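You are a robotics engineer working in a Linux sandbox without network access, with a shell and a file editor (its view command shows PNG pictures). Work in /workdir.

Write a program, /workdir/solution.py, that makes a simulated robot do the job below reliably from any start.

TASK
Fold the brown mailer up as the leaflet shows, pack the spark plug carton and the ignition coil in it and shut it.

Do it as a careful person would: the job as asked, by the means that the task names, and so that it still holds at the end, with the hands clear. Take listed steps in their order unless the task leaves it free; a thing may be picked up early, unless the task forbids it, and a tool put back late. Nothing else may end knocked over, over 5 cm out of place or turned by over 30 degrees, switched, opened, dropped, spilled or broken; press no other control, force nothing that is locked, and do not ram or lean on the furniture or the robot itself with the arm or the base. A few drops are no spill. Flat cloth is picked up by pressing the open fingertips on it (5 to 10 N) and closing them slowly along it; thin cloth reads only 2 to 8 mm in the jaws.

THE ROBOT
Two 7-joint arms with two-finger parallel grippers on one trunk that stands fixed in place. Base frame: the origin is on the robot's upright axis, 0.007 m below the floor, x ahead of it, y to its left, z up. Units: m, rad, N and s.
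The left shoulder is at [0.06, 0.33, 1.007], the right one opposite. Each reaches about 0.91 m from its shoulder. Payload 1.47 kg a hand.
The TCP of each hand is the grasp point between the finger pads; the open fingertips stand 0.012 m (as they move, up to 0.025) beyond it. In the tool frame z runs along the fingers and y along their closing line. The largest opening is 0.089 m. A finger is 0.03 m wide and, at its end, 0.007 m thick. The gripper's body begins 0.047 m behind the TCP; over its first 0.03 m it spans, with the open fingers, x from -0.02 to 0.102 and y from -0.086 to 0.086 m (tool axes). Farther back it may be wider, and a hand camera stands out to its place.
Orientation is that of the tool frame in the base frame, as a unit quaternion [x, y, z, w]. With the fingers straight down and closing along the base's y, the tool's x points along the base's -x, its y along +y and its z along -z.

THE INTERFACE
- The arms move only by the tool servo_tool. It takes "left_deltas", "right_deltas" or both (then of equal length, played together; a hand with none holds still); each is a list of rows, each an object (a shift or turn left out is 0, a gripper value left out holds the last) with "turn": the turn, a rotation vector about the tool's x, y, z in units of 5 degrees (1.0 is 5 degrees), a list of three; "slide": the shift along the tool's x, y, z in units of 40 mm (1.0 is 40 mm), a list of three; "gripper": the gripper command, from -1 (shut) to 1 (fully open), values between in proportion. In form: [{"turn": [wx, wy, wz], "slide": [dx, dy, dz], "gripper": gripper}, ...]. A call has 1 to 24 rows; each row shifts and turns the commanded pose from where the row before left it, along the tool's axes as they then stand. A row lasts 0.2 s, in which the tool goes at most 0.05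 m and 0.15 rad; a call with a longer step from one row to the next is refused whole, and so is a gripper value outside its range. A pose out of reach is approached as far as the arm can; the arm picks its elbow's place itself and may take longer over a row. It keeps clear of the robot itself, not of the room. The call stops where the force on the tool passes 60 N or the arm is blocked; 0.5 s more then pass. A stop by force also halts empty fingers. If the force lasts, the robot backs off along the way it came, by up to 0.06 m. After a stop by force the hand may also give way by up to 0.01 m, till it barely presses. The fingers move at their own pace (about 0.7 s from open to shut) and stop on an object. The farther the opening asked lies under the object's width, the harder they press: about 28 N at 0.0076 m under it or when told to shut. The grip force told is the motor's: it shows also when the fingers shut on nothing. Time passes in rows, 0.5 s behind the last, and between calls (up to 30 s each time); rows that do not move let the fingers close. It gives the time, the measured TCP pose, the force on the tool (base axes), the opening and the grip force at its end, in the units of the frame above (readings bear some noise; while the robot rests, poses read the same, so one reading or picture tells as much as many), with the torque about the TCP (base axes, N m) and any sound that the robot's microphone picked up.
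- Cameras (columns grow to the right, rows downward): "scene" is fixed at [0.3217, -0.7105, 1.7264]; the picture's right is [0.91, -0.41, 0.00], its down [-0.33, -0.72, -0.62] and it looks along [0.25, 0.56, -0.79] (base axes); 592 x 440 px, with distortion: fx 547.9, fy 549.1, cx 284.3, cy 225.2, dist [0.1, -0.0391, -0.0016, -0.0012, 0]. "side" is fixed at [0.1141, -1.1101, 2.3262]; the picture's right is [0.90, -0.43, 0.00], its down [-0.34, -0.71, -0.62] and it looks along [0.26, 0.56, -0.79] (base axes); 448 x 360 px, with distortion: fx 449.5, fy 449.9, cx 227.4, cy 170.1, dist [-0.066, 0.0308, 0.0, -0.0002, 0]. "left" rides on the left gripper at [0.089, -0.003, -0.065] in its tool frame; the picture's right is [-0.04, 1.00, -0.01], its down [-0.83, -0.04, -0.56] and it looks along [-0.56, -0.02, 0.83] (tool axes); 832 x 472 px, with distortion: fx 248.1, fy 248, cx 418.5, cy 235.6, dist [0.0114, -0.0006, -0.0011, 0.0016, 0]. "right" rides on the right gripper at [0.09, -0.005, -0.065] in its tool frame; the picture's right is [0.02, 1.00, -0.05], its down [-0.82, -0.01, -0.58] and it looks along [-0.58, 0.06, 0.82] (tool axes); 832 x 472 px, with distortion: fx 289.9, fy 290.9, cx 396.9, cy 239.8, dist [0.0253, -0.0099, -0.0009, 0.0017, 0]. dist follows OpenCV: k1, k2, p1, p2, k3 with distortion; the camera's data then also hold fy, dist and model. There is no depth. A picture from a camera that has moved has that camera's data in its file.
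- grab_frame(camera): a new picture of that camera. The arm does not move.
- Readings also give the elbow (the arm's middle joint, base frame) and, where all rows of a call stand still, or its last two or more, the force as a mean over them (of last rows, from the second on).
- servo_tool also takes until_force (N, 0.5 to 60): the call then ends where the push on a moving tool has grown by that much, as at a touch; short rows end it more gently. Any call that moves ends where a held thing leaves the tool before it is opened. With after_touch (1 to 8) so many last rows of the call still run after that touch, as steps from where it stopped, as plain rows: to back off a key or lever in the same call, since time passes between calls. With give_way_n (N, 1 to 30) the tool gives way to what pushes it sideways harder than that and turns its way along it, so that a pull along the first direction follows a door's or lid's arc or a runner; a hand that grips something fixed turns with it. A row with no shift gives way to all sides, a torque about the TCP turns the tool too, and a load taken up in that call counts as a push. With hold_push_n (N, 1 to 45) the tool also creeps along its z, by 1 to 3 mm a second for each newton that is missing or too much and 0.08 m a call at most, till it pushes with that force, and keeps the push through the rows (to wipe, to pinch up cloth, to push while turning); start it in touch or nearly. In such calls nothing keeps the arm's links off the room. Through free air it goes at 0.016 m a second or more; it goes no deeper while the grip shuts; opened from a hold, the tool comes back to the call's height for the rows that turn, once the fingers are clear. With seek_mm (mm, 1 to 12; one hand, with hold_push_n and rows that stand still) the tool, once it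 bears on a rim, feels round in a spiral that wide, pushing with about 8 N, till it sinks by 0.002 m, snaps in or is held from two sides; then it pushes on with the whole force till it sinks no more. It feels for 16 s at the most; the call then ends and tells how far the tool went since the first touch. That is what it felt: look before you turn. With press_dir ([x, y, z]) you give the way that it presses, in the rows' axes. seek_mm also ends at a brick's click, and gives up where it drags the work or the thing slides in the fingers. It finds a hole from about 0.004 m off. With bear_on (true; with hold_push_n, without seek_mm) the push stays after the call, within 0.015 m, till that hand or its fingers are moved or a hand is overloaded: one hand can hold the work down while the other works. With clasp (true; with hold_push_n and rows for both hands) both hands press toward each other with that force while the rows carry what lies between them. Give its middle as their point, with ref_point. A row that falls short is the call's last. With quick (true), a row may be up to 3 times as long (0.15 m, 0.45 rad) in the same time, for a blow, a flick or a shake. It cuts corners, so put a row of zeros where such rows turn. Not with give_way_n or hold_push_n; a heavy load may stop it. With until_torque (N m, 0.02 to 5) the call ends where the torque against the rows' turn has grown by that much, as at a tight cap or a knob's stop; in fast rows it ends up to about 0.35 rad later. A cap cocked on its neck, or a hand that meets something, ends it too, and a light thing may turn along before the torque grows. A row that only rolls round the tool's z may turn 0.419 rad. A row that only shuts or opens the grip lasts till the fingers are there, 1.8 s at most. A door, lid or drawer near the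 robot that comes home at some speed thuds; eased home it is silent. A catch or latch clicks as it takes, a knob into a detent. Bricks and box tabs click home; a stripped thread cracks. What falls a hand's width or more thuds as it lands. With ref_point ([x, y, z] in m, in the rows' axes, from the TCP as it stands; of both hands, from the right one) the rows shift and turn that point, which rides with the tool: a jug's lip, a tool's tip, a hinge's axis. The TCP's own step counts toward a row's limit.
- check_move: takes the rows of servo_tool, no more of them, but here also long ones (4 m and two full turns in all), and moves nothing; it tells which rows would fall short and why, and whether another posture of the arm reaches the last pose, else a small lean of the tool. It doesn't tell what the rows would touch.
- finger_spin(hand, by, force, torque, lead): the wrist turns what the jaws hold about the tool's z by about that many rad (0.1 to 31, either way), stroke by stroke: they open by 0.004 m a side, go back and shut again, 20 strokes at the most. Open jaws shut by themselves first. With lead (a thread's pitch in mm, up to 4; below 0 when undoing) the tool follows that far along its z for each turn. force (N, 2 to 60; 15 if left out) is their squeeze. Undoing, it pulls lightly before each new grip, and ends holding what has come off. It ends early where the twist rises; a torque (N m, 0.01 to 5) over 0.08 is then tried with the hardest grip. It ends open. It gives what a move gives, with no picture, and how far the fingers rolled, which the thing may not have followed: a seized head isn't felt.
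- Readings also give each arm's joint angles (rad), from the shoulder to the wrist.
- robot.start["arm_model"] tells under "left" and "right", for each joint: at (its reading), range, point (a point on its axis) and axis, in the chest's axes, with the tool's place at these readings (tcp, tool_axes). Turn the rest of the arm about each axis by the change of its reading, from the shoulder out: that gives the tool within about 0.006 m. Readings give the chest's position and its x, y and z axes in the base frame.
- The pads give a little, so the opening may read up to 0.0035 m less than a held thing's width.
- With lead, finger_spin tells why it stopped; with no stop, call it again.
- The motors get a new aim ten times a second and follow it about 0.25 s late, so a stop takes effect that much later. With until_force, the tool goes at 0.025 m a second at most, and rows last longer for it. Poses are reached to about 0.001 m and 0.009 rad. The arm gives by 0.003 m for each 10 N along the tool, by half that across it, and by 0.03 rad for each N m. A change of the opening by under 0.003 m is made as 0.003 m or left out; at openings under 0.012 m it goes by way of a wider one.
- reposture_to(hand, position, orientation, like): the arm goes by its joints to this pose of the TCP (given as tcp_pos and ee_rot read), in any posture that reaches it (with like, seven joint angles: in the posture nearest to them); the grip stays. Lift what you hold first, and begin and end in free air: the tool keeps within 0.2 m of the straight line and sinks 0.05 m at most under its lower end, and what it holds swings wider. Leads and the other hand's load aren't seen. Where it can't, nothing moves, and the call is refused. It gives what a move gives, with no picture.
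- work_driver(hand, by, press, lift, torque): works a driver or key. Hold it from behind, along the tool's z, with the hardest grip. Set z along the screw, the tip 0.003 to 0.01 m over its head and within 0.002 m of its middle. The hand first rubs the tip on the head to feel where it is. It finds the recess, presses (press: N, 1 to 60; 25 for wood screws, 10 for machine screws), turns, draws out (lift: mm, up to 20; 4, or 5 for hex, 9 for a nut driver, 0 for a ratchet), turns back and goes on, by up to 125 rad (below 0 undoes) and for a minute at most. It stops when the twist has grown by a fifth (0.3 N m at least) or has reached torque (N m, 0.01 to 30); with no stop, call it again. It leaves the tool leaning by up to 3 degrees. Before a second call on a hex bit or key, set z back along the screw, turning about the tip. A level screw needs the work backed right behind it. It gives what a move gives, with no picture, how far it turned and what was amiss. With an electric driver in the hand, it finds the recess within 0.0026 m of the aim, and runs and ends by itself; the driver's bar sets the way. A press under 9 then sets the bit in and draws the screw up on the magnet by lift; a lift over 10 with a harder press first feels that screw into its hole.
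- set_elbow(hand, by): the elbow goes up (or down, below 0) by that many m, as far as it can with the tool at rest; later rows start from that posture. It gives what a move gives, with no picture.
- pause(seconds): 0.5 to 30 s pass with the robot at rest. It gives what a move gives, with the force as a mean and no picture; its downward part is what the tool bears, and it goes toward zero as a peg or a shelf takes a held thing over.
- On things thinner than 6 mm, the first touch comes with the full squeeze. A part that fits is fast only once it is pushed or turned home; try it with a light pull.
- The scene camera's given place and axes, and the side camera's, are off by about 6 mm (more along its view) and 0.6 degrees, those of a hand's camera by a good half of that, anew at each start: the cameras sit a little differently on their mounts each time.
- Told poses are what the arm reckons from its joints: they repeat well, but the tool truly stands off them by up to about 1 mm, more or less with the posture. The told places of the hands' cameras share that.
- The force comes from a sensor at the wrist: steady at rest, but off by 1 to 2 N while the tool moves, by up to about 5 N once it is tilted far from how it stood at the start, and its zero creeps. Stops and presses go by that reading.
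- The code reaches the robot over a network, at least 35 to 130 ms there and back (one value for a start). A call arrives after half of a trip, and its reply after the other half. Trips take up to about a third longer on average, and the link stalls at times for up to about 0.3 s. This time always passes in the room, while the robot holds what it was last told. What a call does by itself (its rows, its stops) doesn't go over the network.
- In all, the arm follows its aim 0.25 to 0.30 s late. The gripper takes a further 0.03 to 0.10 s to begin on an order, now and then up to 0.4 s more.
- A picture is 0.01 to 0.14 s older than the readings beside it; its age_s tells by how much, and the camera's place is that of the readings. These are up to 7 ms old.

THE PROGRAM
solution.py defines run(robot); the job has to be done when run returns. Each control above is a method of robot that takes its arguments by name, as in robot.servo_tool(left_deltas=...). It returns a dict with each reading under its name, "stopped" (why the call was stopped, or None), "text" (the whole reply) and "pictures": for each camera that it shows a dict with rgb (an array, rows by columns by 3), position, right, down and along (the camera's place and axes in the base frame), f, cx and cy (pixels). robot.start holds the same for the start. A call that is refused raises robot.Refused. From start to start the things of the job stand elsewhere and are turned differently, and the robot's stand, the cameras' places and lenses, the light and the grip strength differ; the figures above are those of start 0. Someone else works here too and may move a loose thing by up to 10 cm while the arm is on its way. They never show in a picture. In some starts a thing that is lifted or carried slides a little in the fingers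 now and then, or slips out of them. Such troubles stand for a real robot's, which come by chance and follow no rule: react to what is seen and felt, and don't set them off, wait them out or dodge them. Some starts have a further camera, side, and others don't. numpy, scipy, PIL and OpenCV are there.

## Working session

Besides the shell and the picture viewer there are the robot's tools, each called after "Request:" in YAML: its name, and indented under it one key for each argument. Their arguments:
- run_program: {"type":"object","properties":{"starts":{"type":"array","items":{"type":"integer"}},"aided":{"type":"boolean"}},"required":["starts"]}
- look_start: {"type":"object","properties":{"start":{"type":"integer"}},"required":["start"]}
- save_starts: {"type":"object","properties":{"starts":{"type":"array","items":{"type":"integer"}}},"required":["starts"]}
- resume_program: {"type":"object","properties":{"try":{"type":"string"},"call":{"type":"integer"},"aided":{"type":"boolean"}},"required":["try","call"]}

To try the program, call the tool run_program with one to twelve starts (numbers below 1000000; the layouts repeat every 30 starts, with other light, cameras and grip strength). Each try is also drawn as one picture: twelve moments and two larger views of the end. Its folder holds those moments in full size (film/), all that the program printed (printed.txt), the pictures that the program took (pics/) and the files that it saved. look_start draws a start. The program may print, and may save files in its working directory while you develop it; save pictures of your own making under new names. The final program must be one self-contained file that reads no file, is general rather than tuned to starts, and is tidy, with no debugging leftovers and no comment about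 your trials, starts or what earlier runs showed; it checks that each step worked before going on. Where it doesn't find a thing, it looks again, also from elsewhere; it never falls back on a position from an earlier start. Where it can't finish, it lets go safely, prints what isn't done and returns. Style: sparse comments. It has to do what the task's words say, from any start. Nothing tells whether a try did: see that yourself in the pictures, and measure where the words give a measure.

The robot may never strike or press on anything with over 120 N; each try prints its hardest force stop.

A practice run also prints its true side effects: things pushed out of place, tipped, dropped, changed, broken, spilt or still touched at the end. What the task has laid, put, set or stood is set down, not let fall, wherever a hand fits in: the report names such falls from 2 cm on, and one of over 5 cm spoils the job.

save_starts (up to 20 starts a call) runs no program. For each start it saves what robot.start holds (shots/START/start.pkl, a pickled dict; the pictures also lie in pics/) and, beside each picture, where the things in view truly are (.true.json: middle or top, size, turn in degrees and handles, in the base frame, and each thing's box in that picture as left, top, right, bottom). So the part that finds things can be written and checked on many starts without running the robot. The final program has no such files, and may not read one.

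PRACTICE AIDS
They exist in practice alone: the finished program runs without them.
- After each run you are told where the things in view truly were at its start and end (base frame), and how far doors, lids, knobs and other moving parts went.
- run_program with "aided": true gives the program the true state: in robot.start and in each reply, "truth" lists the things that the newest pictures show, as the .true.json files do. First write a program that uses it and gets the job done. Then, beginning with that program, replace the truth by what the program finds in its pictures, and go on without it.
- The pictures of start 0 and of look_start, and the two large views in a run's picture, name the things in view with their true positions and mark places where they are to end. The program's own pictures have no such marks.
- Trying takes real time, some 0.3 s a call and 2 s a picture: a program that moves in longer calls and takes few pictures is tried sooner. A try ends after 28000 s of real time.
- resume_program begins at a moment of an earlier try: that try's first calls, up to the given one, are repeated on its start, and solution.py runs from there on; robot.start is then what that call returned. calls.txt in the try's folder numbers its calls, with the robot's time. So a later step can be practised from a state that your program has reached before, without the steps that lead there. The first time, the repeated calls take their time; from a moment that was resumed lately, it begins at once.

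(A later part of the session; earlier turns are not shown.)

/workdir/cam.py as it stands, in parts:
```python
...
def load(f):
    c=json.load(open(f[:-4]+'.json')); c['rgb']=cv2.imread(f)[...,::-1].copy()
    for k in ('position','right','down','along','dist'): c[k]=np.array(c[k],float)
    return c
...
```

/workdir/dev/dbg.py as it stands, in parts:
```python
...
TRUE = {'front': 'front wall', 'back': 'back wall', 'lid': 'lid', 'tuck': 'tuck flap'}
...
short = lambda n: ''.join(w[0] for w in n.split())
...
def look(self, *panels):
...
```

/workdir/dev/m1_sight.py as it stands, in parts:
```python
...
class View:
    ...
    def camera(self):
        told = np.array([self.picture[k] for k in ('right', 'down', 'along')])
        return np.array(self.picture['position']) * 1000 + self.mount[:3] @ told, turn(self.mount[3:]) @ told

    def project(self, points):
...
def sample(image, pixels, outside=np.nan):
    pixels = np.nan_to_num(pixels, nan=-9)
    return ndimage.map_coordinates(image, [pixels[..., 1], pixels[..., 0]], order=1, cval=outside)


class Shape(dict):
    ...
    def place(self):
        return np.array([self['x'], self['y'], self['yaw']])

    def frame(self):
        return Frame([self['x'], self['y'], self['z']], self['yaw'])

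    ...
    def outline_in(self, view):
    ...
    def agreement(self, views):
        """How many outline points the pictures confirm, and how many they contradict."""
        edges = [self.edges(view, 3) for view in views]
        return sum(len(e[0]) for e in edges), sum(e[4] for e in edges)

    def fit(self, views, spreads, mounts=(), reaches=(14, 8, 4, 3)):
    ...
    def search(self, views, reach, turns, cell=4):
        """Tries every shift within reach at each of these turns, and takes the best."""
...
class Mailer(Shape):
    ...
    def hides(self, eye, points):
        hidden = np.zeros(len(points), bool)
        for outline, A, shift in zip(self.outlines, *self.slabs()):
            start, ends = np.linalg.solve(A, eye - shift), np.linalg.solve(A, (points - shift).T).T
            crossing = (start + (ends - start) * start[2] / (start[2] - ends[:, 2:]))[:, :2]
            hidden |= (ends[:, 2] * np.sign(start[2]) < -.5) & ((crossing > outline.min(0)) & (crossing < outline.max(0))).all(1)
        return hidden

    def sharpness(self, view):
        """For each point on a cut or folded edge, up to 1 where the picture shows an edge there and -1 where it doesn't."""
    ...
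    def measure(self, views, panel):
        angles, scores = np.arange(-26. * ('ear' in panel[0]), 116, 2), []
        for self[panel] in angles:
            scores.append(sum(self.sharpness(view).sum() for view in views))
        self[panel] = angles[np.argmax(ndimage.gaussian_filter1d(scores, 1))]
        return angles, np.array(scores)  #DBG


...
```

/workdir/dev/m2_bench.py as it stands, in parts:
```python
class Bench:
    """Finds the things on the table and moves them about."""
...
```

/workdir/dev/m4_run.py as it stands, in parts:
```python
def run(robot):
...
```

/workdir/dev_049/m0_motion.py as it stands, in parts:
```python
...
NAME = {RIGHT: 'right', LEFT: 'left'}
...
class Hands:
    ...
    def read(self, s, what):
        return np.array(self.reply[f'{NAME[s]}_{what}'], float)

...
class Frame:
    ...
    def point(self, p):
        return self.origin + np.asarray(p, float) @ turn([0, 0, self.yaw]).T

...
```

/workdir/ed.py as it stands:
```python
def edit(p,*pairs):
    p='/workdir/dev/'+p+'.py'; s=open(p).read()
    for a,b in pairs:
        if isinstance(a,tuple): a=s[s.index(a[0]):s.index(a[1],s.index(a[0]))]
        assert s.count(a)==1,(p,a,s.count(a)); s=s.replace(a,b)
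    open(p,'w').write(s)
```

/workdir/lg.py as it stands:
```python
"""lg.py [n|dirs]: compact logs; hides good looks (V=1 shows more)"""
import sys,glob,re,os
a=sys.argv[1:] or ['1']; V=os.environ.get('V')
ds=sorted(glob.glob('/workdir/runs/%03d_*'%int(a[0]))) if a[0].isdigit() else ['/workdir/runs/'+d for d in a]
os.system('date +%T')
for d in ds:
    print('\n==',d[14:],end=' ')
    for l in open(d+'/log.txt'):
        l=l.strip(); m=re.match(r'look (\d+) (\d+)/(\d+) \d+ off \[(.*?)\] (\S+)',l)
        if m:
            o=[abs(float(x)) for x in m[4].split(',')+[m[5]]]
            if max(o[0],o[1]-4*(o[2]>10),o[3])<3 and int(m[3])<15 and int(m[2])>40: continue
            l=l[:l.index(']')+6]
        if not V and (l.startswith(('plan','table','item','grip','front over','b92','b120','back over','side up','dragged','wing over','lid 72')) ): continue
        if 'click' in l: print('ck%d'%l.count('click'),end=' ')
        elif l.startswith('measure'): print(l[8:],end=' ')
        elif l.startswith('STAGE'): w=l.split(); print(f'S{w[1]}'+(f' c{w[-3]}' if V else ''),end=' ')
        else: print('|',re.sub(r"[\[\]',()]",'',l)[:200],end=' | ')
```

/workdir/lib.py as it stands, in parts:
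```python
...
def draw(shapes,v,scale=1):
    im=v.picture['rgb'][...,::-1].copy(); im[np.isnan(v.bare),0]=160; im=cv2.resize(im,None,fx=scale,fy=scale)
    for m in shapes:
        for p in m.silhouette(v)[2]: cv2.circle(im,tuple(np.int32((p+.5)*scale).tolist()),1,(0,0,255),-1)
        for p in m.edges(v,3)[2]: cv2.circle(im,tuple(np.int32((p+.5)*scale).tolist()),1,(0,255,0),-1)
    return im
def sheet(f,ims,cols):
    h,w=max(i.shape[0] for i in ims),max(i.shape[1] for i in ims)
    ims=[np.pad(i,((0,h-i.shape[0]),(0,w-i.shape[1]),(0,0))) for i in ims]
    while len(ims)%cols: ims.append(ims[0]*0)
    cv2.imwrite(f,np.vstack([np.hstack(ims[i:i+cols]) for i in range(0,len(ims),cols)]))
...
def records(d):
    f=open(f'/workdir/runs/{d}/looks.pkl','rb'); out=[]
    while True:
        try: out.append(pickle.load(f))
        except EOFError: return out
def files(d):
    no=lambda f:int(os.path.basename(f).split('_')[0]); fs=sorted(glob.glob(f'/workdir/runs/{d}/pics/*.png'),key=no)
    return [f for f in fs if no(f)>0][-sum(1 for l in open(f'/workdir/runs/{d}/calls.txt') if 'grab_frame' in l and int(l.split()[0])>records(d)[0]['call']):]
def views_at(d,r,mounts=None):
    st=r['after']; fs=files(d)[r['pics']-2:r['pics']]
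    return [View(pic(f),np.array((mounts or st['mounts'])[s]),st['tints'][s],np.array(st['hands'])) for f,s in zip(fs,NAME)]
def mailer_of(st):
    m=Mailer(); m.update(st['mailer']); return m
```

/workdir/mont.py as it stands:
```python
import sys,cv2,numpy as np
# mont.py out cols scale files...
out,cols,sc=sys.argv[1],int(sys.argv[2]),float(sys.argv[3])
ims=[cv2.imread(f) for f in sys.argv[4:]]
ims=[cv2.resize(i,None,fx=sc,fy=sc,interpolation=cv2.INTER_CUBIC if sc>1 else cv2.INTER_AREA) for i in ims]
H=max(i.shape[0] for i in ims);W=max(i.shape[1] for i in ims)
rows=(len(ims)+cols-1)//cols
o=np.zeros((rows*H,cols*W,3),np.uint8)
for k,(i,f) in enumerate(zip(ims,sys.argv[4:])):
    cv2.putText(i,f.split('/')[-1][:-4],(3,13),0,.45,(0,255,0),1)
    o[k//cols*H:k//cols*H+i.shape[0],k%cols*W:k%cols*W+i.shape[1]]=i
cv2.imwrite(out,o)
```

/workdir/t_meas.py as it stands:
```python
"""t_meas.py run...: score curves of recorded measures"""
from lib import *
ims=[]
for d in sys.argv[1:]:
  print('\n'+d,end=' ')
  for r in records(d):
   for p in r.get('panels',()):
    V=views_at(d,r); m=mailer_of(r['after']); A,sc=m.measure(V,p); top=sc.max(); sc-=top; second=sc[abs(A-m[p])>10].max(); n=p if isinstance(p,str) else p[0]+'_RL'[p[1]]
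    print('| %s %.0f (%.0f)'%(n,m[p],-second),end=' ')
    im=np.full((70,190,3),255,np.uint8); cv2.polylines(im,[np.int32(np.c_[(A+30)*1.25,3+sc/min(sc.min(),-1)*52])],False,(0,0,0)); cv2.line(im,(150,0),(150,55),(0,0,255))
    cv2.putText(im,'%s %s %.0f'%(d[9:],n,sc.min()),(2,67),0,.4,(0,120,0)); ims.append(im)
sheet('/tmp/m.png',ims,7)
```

```bash
cd /workdir; awk '$1>=114 && $1<=127' runs/050_start58/trace.txt | cut -c1-150; echo; awk '$1>=448 && $1<=466' runs/050_start58/trace.txt | cut -c1-110; sed -n '/STAGE 8 /,/STAGE 10/p' runs/050_start58/log.txt | cut -c1-150
```

```text
114 164.8 l tip -26.5 78.8 6.9 | err 0.2 0.7 10.6 0 0 0 | F 0.1 0.2 1.8 | w 0.0 | q 0.4 0.3 0.3 2.4 0.6 0.4 1.7 | el 0.27 STOP 
115 166.5 l tip -26.5 78.8 6.2 | err 0.0 -0.0 -0.7 -0 -1 0 | F -1.0 -4.9 28.4 | w 0.0 | q 0.4 0.3 0.3 2.4 0.6 0.4 1.7 | el 0.27  
118 169.9 r tip 54.1 -133.1 13.5 | err -0.9 -0.8 0.5 -0 0 -0 | F 0.3 -0.1 0.5 | w 0.0 | q 1.1 -0.2 0.3 2.9 -0.9 0.5 2.1 | el -0.33  
119 172.1 r tip 55.8 -117.0 -19.2 | err 0.8 -1.7 -0.2 -0 0 -0 | F 1.4 -3.4 0.5 | w 0.0 | q 1.0 0.0 0.3 2.8 -1.2 0.4 2.4 | el -0.28  
120 175.0 r tip 55.0 -42.2 129.1 | err 0.0 -0.2 -0.1 0 0 -0 | F 0.6 -1.5 0.6 | w 0.0 | q 1.2 -0.4 -0.3 2.6 -0.2 0.8 1.1 | el -0.39  
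121 178.2 r tip 240.3 -10.2 149.3 | err 0.3 -0.2 -0.7 -0 0 -0 | F -0.0 -0.4 -0.2 | w 0.0 | q 1.0 -1.0 -0.7 2.8 -0.5 1.1 0.6 | el -0.53  
122 179.9 l tip -35.8 9.6 28.9 | err -4.3 -4.4 -4.5 0 1 -0 | F 0.2 -0.4 0.3 | w 0.0 | q 0.5 0.0 0.3 2.6 0.5 0.4 1.9 | el 0.29  
123 181.5 l tip -35.5 9.6 6.2 | err 0.3 -0.0 3.3 0 0 0 | F 0.0 0.0 1.1 | w 0.0 | q 0.5 0.1 0.3 2.6 0.5 0.3 1.9 | el 0.28 STOP 
125 183.2 r tip 240.3 -9.7 150.2 | err 0.3 0.3 0.2 -0 0 0 | F -0.0 -0.2 -0.2 | w 11.9 | q 1.0 -1.0 -0.7 2.8 -0.5 1.1 0.7 | el -0.53  
126 185.1 r tip 255.7 -9.8 239.0 | err 0.0 0.2 0.3 -0 -0 0 | F -0.1 -0.2 -0.1 | w 11.9 | q 1.0 -1.0 -0.6 2.6 -0.4 1.4 0.6 | el -0.53  
127 185.9 r tip 255.6 -9.7 238.8 | err -0.1 0.3 0.1 -0 0 0 | F -0.1 -0.2 -0.1 | w 11.9 | q 1.0 -1.0 -0.6 2.6 -0.4 1.4 0.6 | el -0.53  

449 706.0 l tip -237.9 110.1 65.0 | err 0.0 0.0 0.8 0 0 -0 | F 0.6 0.1 0.5 | w 88.7 | q 0.1 0.5 0.0 1.7 0.2 1.
452 707.0 l tip -235.4 109.0 41.2 | err 0.1 0.6 0.1 -0 -0 -0 | F 0.5 0.2 0.4 | w 79.9 | q 0.1 0.5 0.0 1.8 0.2 
453 708.9 l tip -235.5 108.5 9.1 | err -0.1 0.1 -0.0 -0 0 -0 | F 0.7 -0.0 0.2 | w 79.9 | q 0.1 0.6 0.0 1.8 0.2
454 710.2 l tip -235.8 108.8 9.0 | err -0.4 0.5 -0.1 -0 0 -0 | F 0.8 -0.2 0.1 | w 56.8 | q 0.1 0.6 0.0 1.8 0.2
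455 711.2 l tip -235.6 108.8 9.7 | err -0.2 0.4 0.6 -0 0 -0 | F 0.7 -0.0 -0.1 | w 54.1 | q 0.1 0.6 0.0 1.8 0.2
456 712.2 l tip -235.6 108.7 9.1 | err -0.1 0.3 0.0 -0 0 -0 | F 0.6 -0.0 -0.1 | w 50.7 | q 0.1 0.6 0.0 1.8 0.2
457 713.2 l tip -235.4 108.7 9.6 | err 0.0 0.3 0.5 -0 0 -0 | F 0.6 -0.1 0.1 | w 47.9 | q 0.1 0.6 0.0 1.8 0.2 0
458 714.2 l tip -235.3 108.7 9.2 | err 0.2 0.3 0.1 -0 0 -0 | F 0.9 0.3 0.1 | w 44.9 | q 0.1 0.6 0.0 1.8 0.2 0.
459 715.3 l tip -235.3 108.7 9.2 | err 0.2 0.4 0.1 -0 -0 -0 | F 0.7 0.3 0.0 | w 43.9 | q 0.1 0.6 0.0 1.8 0.2 0
460 716.5 l tip -235.7 108.3 45.9 | err -0.2 -0.0 0.8 -0 -0 -0 | F 0.8 -0.1 -1.8 | w 43.9 | q 0.1 0.5 0.0 1.8 
461 722.0 l tip -216.8 -9.2 44.8 | err -0.1 0.5 -0.3 -0 -0 -0 | F 0.4 0.3 -2.9 | w 43.9 | q -0.1 0.1 0.4 2.4 -
462 724.2 l tip -165.2 -20.2 44.8 | err -0.2 -0.2 -0.3 -0 0 0 | F 0.1 -0.0 -3.3 | w 43.9 | q -0.1 0.1 0.5 2.5 
465 728.3 l tip -27.2 -0.1 70.3 | err -0.2 -0.1 0.3 0 -0 -0 | F 0.2 -0.2 -2.9 | w 43.9 | q 0.2 0.3 0.7 2.1 -0.
466 730.5 l tip -27.2 -0.5 31.5 | err -0.2 -0.5 1.5 -0 0 0 | F 0.2 -0.8 0.1 | w 43.9 | q 0.2 0.4 0.7 2.1 -0.6 
STAGE 8 pack the carton call 358 t 576.7
item carton [360.4, -356.1, 747.2, 16.2, 88.3, 28.2, 25.6] 108 1 1 (10, 0)
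grip 21.9 25.5 9.1
  ! 598.9 ['stopped in row 12 (right hand): the held thing left the tool; the commanded pose is now the measured one']
FAILED 375 a move was stopped: stopped in row 12 (right hand): the held thing left the tool; the commanded pose is now the measured one
   failed 376 off [-0.1, 0.2, -0.4] -0.3  
STAGE 8' pack the carton call 386 t 615.7
   look 3 191/0 388 off [-0.3, -2.0, -0.4] -0.5  
   look 3 603/0 393 off [0.2, 0.4, -0.4] -0.3  
item carton [414.0, -291.6, 747.2, 70.1, 87.7, 29.6, 24.8] 103 8 1 (10, 0)
grip 20.2 25.5 16.0
   look 1 182/0 431 off [0.3, -0.2, -0.4] 0.1  
   look 1 610/0 442 off [-0.7, 0.1, -0.4] -0.4  
STAGE 9 pack the coil call 442 t 695.5
item coil [602.7, 235.4, 747.2, 45.5, 62.8, 40.0, 14.1] 88 10 -1 (10, 0)
grip 41.5 43.9 18.4
   look 138 129/19 464 off [-0.8, -11.0, -0.4] -6.8  bw=91
   look 160 473/0 475 off [-1.0, 0.2, -0.4] 0.2  
STAGE 10 fold the tuck flap call 475 t 747.2
```

```bash
cd /workdir && cat > t_surv.py <<'E'
from lib import *
d=sys.argv[1]; R=[r for r in records(d) if r['kind']=='views'][:4]; M={s:np.zeros(6) for s in NAME}
V=sum([views_at(d,r) for r in R],[])
for v,s in zip(V,list(NAME)*4): v.mount=M[s]
m=Mailer(x=550., y=0., z=742., yaw=0.); m.search(V[4:], 420, range(-270, 90, 5), 6); print(m.place())
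m.fit(V, dict(x=30, y=30, yaw=10, z=30), M.values(), (24, 14, 8, 4, 3)); print(m.place(),m['z'],[tuple(map(int,m.agreement([v]))) for v in V],[v.tint for v in V[:2]],M)
sheet('/tmp/m.png',[draw([m],v,.42) for v in V],3)
E
python3 t_surv.py 050_start43
```

```text
[ 622. -114.   20.]
[ 621.5 -115.6   20.4] 737.5439473165343 [(193, 0), (139, 3), (102, 0), (43, 45), (89, 0), (47, 0), (167, 0), (167, 0)] [-0.4123736619949341, -0.4122709631919861] {1: array([-1.4,  1.6,  2.8, -0.4, -0.1,  0.2]), -1: array([-3.3,  2. , -0.8,  0.2,  0. ,  0. ])}
```

View /tmp/m.png

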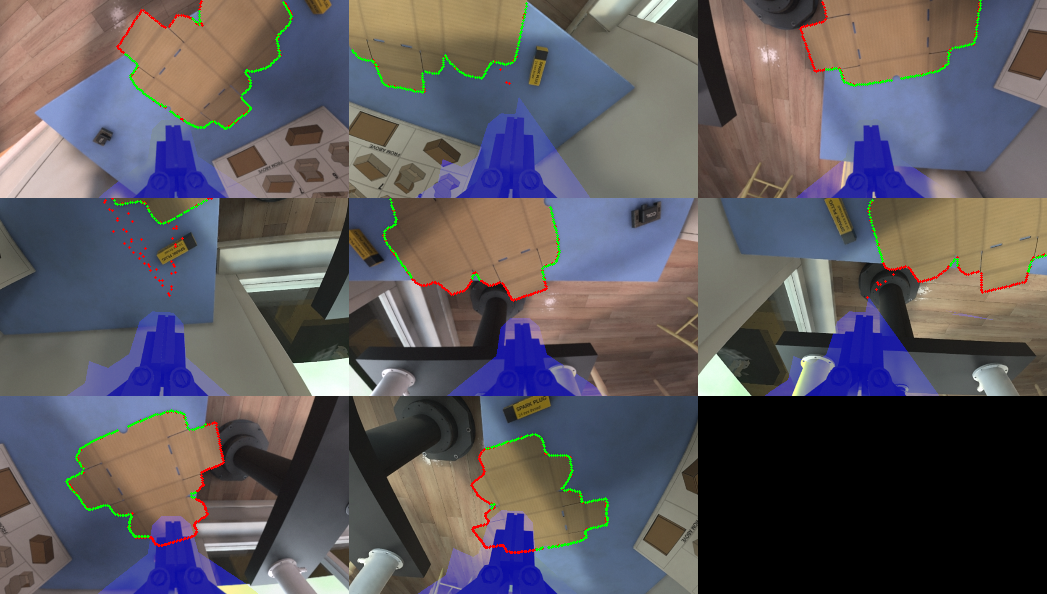

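```bash
cd /workdir && cat > t_look.py <<'E'
"""t_look.py run[:call] ... draws a look (default last) with the state after it"""
from lib import *
ims=[]
for a in sys.argv[1:]:
    d,_,k=a.partition(':'); R=[r for r in records(d) if r['kind']=='look']
    r=[r for r in R if r['call']>=int(k)][0] if k else R[-1]
    st=r['after']; V=views_at(d,r); m=mailer_of(st); T=r['truth'].get('brown mailer')
    print(d,r['call'],r['by'],[tuple(map(int,m.agreement([v]))) for v in V],mailer_of(r['before']).place(),m.place(),T and (T['centre'],T['yaw'],'brown mailer' in r['fresh']))
    ims+=[draw([m],v,float(os.environ.get('SC',.55))) for v in V]
sheet('/tmp/m.png',ims,2)
E
python3 t_look.py 050_start58:464 050_start58:475; python3 -c "
import json,glob;print({k:v for k,v in json.load(open(sorted(glob.glob('runs/050_start43/pics/*left.json'))[2])).items() if k in ('f','cx','cy','dist')})"; awk '$1>=466 && $1<=470' runs/050_start58/trace.txt | cut -c1-100; awk '$1>=476 && $1<=496' runs/050_start31/trace.txt | cut -c1-150; grep -h "lid 72" runs/050_*/log.txt | cut -c1-100
```

```text
050_start58 464 pack [(90, 4), (39, 15)] [495.9  -0.7 -89.6] [445.5 -10.  -46.2] ([0.437, -0.017, 0.748], -53.0, True)
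050_start58 475 inspect [(234, 0), (239, 0)] [445.5 -10.  -46.2] [ 450.8 -121.6  -22.2] ([0.45, -0.121, 0.748], -22.0, True)
{'f': 370.0, 'cx': 409.7, 'cy': 235.3, 'dist': [0.0278, -0.0361, -0.0004, -0.002, 0]}
466 730.5 l tip -27.2 -0.5 31.5 | err -0.2 -0.5 1.5 -0 0 0 | F 0.2 -0.8 0.1 | w 43.9 | q 0.2 0.4 0.7
467 731.6 l tip -27.7 -0.4 31.0 | err -0.7 -8.4 21.5 0 0 0 | F 0.1 0.1 -2.4 | w 43.9 | q 0.2 0.4 0.6
468 732.9 l tip -27.0 -0.8 31.7 | err 0.7 -0.4 0.7 -0 0 0 | F 0.3 -0.4 1.3 | w 54.4 | q 0.2 0.4 0.6 
469 734.3 l tip -27.5 -1.0 106.1 | err 0.2 -0.6 0.1 0 -0 -0 | F 0.3 0.0 -1.3 | w 54.4 | q 0.1 0.2 0.
470 738.0 l tip -239.2 -9.4 149.7 | err 0.8 0.6 -0.3 -0 -0 0 | F 0.2 -0.5 -0.9 | w 0.0 | q 0.1 -1.0 
476 836.1 l tip -52.4 -67.4 88.5 | err -0.4 0.6 0.0 0 0 0 | F -0.4 0.6 -0.7 | w 40.0 | q 0.4 0.2 0.2 2.1 -0.2 0.7 -2.4 | el 0.28  
479 837.4 l tip -51.9 -68.3 64.9 | err 0.1 -0.3 0.4 0 0 0 | F -0.2 0.6 -0.7 | w 40.0 | q 0.4 0.3 0.2 2.2 -0.2 0.6 -2.3 | el 0.27  
480 839.4 l tip -52.0 -67.8 54.5 | err 0.0 0.2 10.0 0 0 0 | F -0.4 0.3 0.2 | w 40.0 | q 0.4 0.3 0.2 2.2 -0.2 0.6 -2.3 | el 0.27 STOP 
481 841.6 l tip -51.6 -66.9 53.3 | err 0.4 0.8 -1.2 0 -2 -0 | F -2.8 -2.4 23.7 | w 40.9 | q 0.4 0.3 0.2 2.2 -0.2 0.6 -2.3 | el 0.27  
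484 844.1 r tip 48.5 63.3 201.1 | err 1.0 0.2 1.1 0 -0 0 | F 3.1 -0.9 2.6 | w 44.5 | q 0.3 0.5 0.1 1.5 0.2 1.1 1.8 | el -0.27  
485 850.1 r tip 45.8 -16.3 102.3 | err -2.1 -2.4 2.3 0 0 -0 | F -1.0 -2.9 3.6 | w 47.2 | q 0.3 0.3 0.2 2.0 0.4 0.7 1.6 | el -0.28  
486 852.4 r tip 46.4 -27.8 78.3 | err -1.5 -1.0 2.7 0 -0 -0 | F -0.5 -0.2 4.2 | w 49.1 | q 0.3 0.3 0.2 2.3 0.5 0.3 1.6 | el -0.28  
489 854.6 r tip 46.3 -36.4 71.2 | err -1.6 -0.8 4.3 0 -0 0 | F -0.5 0.2 4.7 | w 64.1 | q 0.3 0.3 0.2 2.3 0.5 0.3 1.5 | el -0.28  
490 856.5 l tip -100.9 -90.1 93.9 | err 69.1 -20.1 -36.1 -70 -4 -8 | F -0.2 0.5 -0.8 | w 39.2 | q 0.3 0.1 0.3 2.3 -0.1 0.7 -2.5 | el 0.30 STOP 
491 859.4 l tip -170.1 -69.4 129.5 | err -0.1 0.6 -0.5 0 -0 0 | F 0.0 0.5 -0.5 | w 39.2 | q 0.2 -0.0 0.1 2.3 0.2 0.8 -1.7 | el 0.32  
492 863.7 r tip 46.8 -37.7 47.8 | err -1.1 -0.6 3.3 0 -0 0 | F 0.1 -0.9 0.9 | w 59.6 | q 0.3 0.3 0.2 2.3 0.6 0.2 1.5 | el -0.28  
493 865.2 r tip 46.8 -38.2 192.2 | err -0.1 -0.5 -0.5 0 -0 0 | F 0.3 0.2 -0.7 | w 59.6 | q 0.3 0.0 0.1 2.2 0.4 0.6 1.7 | el -0.30  
494 867.3 r tip 239.3 -9.8 150.9 | err -0.7 0.2 0.9 -0 -0 0 | F 0.3 0.3 -0.2 | w 59.6 | q 0.1 0.2 -0.0 2.0 0.2 1.0 1.5 | el -0.32  R
495 870.2 r tip 239.4 -9.9 150.4 | err -0.6 0.1 0.4 -0 -0 0 | F 0.1 -0.0 -0.1 | w 0.0 | q 0.1 0.1 -0.0 2.0 0.2 1.0 1.5 | el -0.32  
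496 874.8 l tip -240.1 -9.8 150.5 | err -0.1 0.2 0.5 -0 0 -0 | F -0.4 0.5 -0.6 | w 39.2 | q 0.1 0.1 -0.0 2.1 0.2 0.9 1.6 | el 0.32  R
   lid 72 501 off [0.3, -0.5, 0.0] -0.1  l=69 tf=111
   lid 72 488 off [0.3, 8.2, -0.1] 2.6  l=62 tf=97
   lid 72 482 off [-3.6, -0.4, -0.5] 0.2  l=74 tf=104
   lid 72 471 off [-1.4, -0.1, 0.2] -0.2  l=71 tf=103
   lid 72 465 off [1.8, 0.7, -0.1] 0.2  l=69 tf=106
   lid 72 528 off [-0.1, -0.6, 0.1] 0.3  l=67 tf=112
   lid 72 566 off [-1.6, 1.9, -0.4] 0.4  l=69 tf=104
```

View /tmp/m.png

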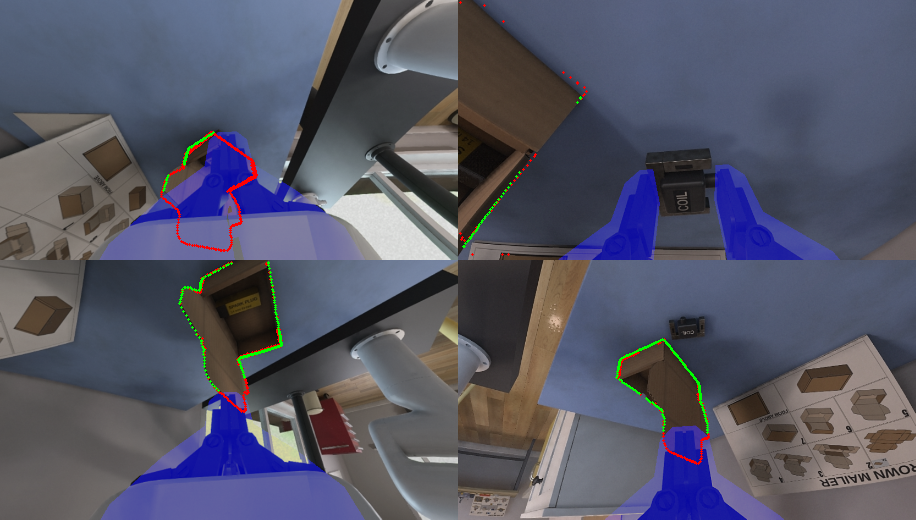

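```bash
cd /workdir && cat > pics.py <<'E'
"""pics.py scale cols run:call ...: montage of the pictures taken at these calls"""
from lib import *
fs=[]
for a in sys.argv[3:]:
    d,k=a.split(':'); c0=records(d)[0]['call']
    calls=[int(l.split()[0]) for l in open(f'runs/{d}/calls.txt') if 'grab_frame' in l and int(l.split()[0])>c0]
    fs+=[files(d)[calls.index(int(c))] for c in k.split(',')]
os.system('python3 mont.py /tmp/m.png %s %s '%(sys.argv[2],sys.argv[1])+' '.join(fs))
E
sed -n '/STAGE 13 /,/FAILED/p' runs/050_start31/log.txt | cut -c1-130; python3 pics.py .6 2 050_start31:483,488 050_start52:523,528;  awk '$1>=521 && $1<=529' runs/050_start52/trace.txt | cut -c1-110
```

```text
STAGE 13 shut the lid call 473 t 825.7
   look 1 273/0 478 off [0.5, 1.1, -0.1] -0.3  
   look 1 242/0 483 off [-0.0, 1.2, -0.1] -0.4  
   lid 72 488 off [0.3, 8.2, -0.1] 2.6  l=62 tf=97
   look 74 524/7 500 off [0.6, 4.0, -0.1] 0.1  l=50 tf=55
   measure l 56/50
FAILED 500 the fold stands at 50 degrees
521 860.7 l tip -52.1 -66.9 53.3 | err 0.1 0.4 -1.0 0 -1 0 | F -3.3 -1.4 22.9 | w 41.6 | q 0.8 0.5 -0.0 1.8 -0
524 863.8 r tip 48.5 63.5 201.0 | err 1.0 0.4 1.0 -0 -0 -0 | F 0.2 -0.2 -0.2 | w 44.0 | q 0.1 0.3 0.1 1.8 0.3 
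525 869.2 r tip 48.5 -13.7 102.6 | err 0.6 0.2 2.7 -0 -0 0 | F 0.4 -1.4 4.1 | w 44.4 | q 0.0 0.1 0.1 2.3 0.5 0
526 871.1 r tip 48.9 -25.6 78.1 | err 1.0 1.1 2.5 0 -1 -0 | F 1.0 0.7 2.7 | w 47.2 | q 0.1 0.1 0.2 2.5 0.8 0.3
529 872.6 r tip 48.8 -33.5 68.4 | err 0.9 2.1 1.5 -0 -0 -0 | F 0.7 2.9 3.4 | w 61.2 | q 0.1 0.1 0.2 2.5 0.8 0.
```

View /tmp/m.png

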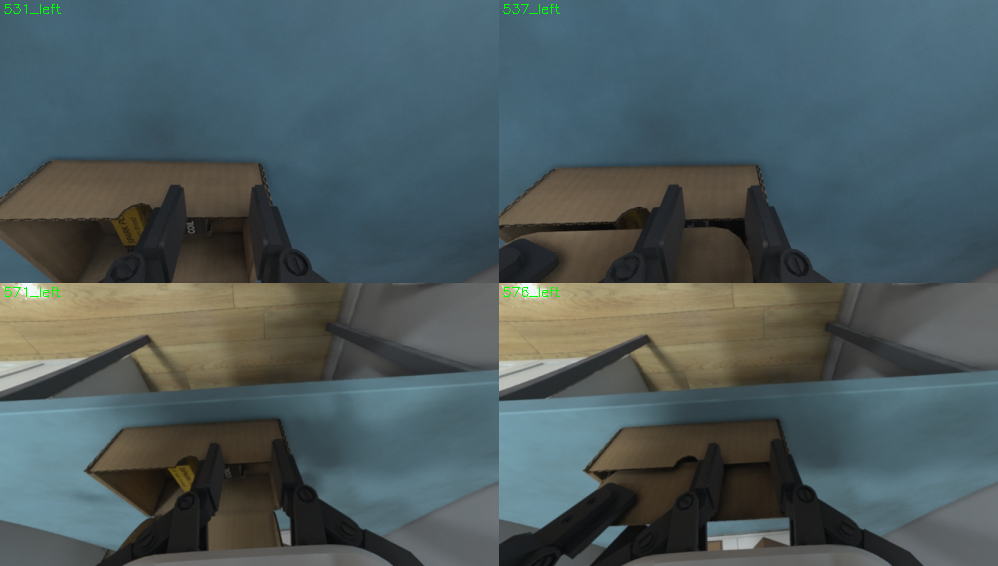

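```bash
cd /workdir && cat > t_sharp.py <<'E'
from lib import *
ims=[]
for a in sys.argv[1:]:
    d,k=a.split(':'); r=[r for r in records(d) if r.get('panels')][int(k)]
    V=views_at(d,r); m=mailer_of(r['after']); print(r['panels'],{k:round(v) for k,v in m.items() if k in('lid','back','tuck') or 'wing' in k})
    for v in V:
        px=m.outline_in(v)[1]; sc=m.sharpness(v); x0,y0=np.maximum(np.nanmin(px,0)-12,0).astype(int); x1,y1=(np.nanmax(px,0)+12).astype(int); z=420/(y1-y0)
        im=cv2.resize(v.picture['rgb'][y0:y1,x0:x1,::-1],None,fx=z,fy=z); im=cv2.convertScaleAbs(im,alpha=1.4)
        for p,c in zip(px,sc):
            if c: cv2.circle(im,tuple(np.int32((p-[x0,y0]+.5)*z).tolist()),1,(0,255,0) if c>0 else (0,0,255),-1)
        ims.append(im)
sheet('/tmp/m.png',ims,4)
E
python3 t_sharp.py 050_start40:-2 050_start51:-2
```

```text
(('wing', -1),) {'back': 88, 'lid': 1, 'tuck': 40, ('wing', 1): 90, ('wing', -1): 79}
(('wing', -1),) {'back': 89, 'lid': 0, 'tuck': 42, ('wing', 1): 91, ('wing', -1): 82}
```

View /tmp/m.png

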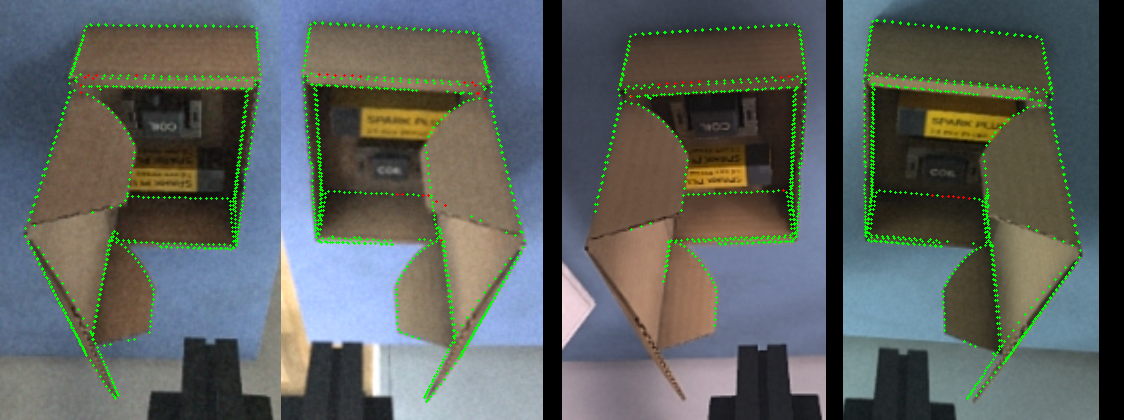

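```bash
cd /workdir && python3 - <<'E'
from ed import edit
edit('m1_sight',
("        c, r = self.picture, x * x + y * y\n","        c = self.picture\n        r = np.minimum(x * x + y * y, 1.3 * (c['cx'] ** 2 + c['cy'] ** 2) / c['f'] ** 2)\n"),
("np.arange(-4, 5)[:, None] * normal","np.arange(-2.5, 3)[:, None] * normal"),
(("        step = abs(light","        faces = "),'''        step = (abs(light[..., 3:] - light[..., :-3]) * [.7, 1, .7]).max((0, 2))
        card = abs(sample(view.warmth, pixels - 4 * normal) - 1)
        score = (step - .1) / (step + .1) - np.clip(4 * card - 2, 0, 1)
'''))
E
cat > t_meas.py <<'E'
"""t_meas.py run...: replays recorded measures through the real look; prints measured/true(margin)"""
from lib import *
exec(open('dev/m2_bench.py').read()); exec(re.search(r'TRUE = .*?(?=class Counter)',open('dev/dbg.py').read(),re.S)[0])
for d in sys.argv[1:]:
  out=[d]
  for r in [r for r in records(d) if r.get('panels')][:int(os.environ.get('N',99))]:
    V=views_at(d,r); b=Bench.__new__(Bench); b.mailer=m=mailer_of(r['before']); b.loose=r['before']['loose']; b.views=lambda:V
    try: b.look(*r['panels'])
    except Trouble: out.append('FAIL')
    for p in r['panels']:
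        a=m[p]; A,sc=m.measure(V,p); mar=sc.max()-sc[abs(A-m[p])>14].max(); m[p]=a
        out.append('%s %.0f%s(%.0f)'%(short(TRUE[p]),a,'/%.0f'%r['truth'][TRUE[p]]['now'] if TRUE[p] in r['fresh'] else '',mar))
  print(' '.join(out),flush=True)
E
export N=12; (python3 t_meas.py 050_start30 050_start31 050_start34 050_start58 & python3 t_meas.py 050_start40 050_start51 050_start52; wait)
```

```text
050_start40 bw 21(261) fw 86/89(92) bw 91(242) rbe 80/79(19) rfe 78/82(14) lbe 78/80(12) lfe 78/80(12) low 92/90(114) row 92/90(111) tf 40/41(109) rlw 85/90(14) llw 87/91(9) l 90(136)
050_start30 bw 21(268) fw 87/87(104) bw 90(213) rbe 80/79(20) rfe 84/81(18) lbe 80/80(15) lfe 78/81(19) low 90/90(155) row 90/90(119) tf 42/42(101) rlw 88/91(20) llw 88/90(14) l 92(185)
050_start51 bw 21(203) fw 86/89(108) bw 90(207) rbe 78/80(9) rfe 74/82(20) lbe 80/78(14) lfe 82/80(20) low 92/90(149) row 92/90(132) tf 40/41(45) rlw 84/90(13) llw 84/89(28) l 88(165)
050_start31 bw 23(326) fw 87/89(114) bw 92(256) rbe 80/79(16) rfe 80/81(16) lbe 80/79(18) lfe 80/82(15) low 92/90(134) row 92/90(122) tf 37/38(113) rlw 83/86(17) llw 87/90(19) l 56/50(139) l 90(0)
050_start52 bw 21(282) fw 87/88(100) bw 90(297) rbe 80/79(18) rfe 80/81(19) lbe 76/79(9) lfe 82/81(14) low 90/90(125) row 92/90(115) tf 39/42(149) rlw 91/91(15) llw 87/90(15) l 90(188)
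050_start34 bw 21(258) fw 88/88(106) bw 92(258) rbe 78/80(22) rfe 78/82(24) lbe 80/81(11) lfe 78/80(16) low 90/90(117) row 90/90(119) tf 41/42(65) rlw 88/92(20) llw 89/92(25) l 92(192)
050_start58 bw 21(59) bw 21(275) bw 26(279) fw 88/88(114) bw 91(215) rbe 80/80(11) rfe 80/82(17) lbe 80/80(14) lfe 80/81(13) low 90/90(136) row 92/90(149) tf 40/41(156) rlw 91/91(12) llw 94/92(17)
```

```bash
cd /workdir && cat > t_in.py <<'E'
from lib import *
G=np.mgrid[-72:73:3,-48:49:3,16:17].reshape(3,-1).T
for d in sys.argv[1:]:
  R=records(d); out=[d]
  for k in (8,9,10):
    i=[i for i,r in enumerate(R) if r['kind']=='stage' and r['k']==k][0]; r=R[i-1]; V=views_at(d,r); m=mailer_of(r['after']); P=m.frame().point(G)
    w=np.array([np.where(m.hides(v.camera()[0],P),np.nan,sample(cv2.blur(v.warmth.astype('f4'),(1,1)),v.project(P))) for v in V])
    out.append('| med %.1f Y %s G %s'%(np.nanmedian(w),((w>2).sum(1)*9).tolist(),((w<.85).sum(1)*9).tolist()))
  print(*out)
E
python3 t_in.py 050_start{30,31,34,40,51,52,58}
```

```text
050_start30 | med 1.0 Y [0, 0] G [63, 63] | med 1.1 Y [3627, 2781] G [756, 522] | med 1.0 Y [2682, 3042] G [3123, 2862]
050_start31 | med 1.1 Y [0, 0] G [0, 0] | med 1.2 Y [423, 1017] G [171, 639] | med 1.1 Y [738, 837] G [1737, 2592]
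050_start34 | med 1.1 Y [0, 0] G [0, 9] | med 1.1 Y [1233, 531] G [855, 432] | med 1.0 Y [729, 513] G [3267, 3294]
050_start40 | med 1.1 Y [0, 0] G [9, 9] | med 1.1 Y [1062, 1791] G [1314, 504] | med 1.0 Y [918, 1845] G [3672, 2097]
050_start51 | med 1.1 Y [0, 0] G [0, 441] | med 1.1 Y [0, 1944] G [0, 801] | med 0.9 Y [0, 2043] G [0, 4275]
050_start52 | med 1.1 Y [0, 0] G [9, 207] | med 1.1 Y [468, 1089] G [1233, 1170] | med 1.0 Y [468, 1080] G [4185, 4230]
050_start58 | med 1.2 Y [0, 0] G [99, 477] | med 1.2 Y [0, 198] G [684, 2007] | med 1.1 Y [603, 0] G [414, 0]
```

```bash
cd /workdir && SC=.5 python3 t_look.py 050_start51:400 | cut -c1-80
```

```text
050_start51 404 inspect [(278, 0), (330, 0)] [543.3  10.5 -91.1] [542.4  12.3 -9
```

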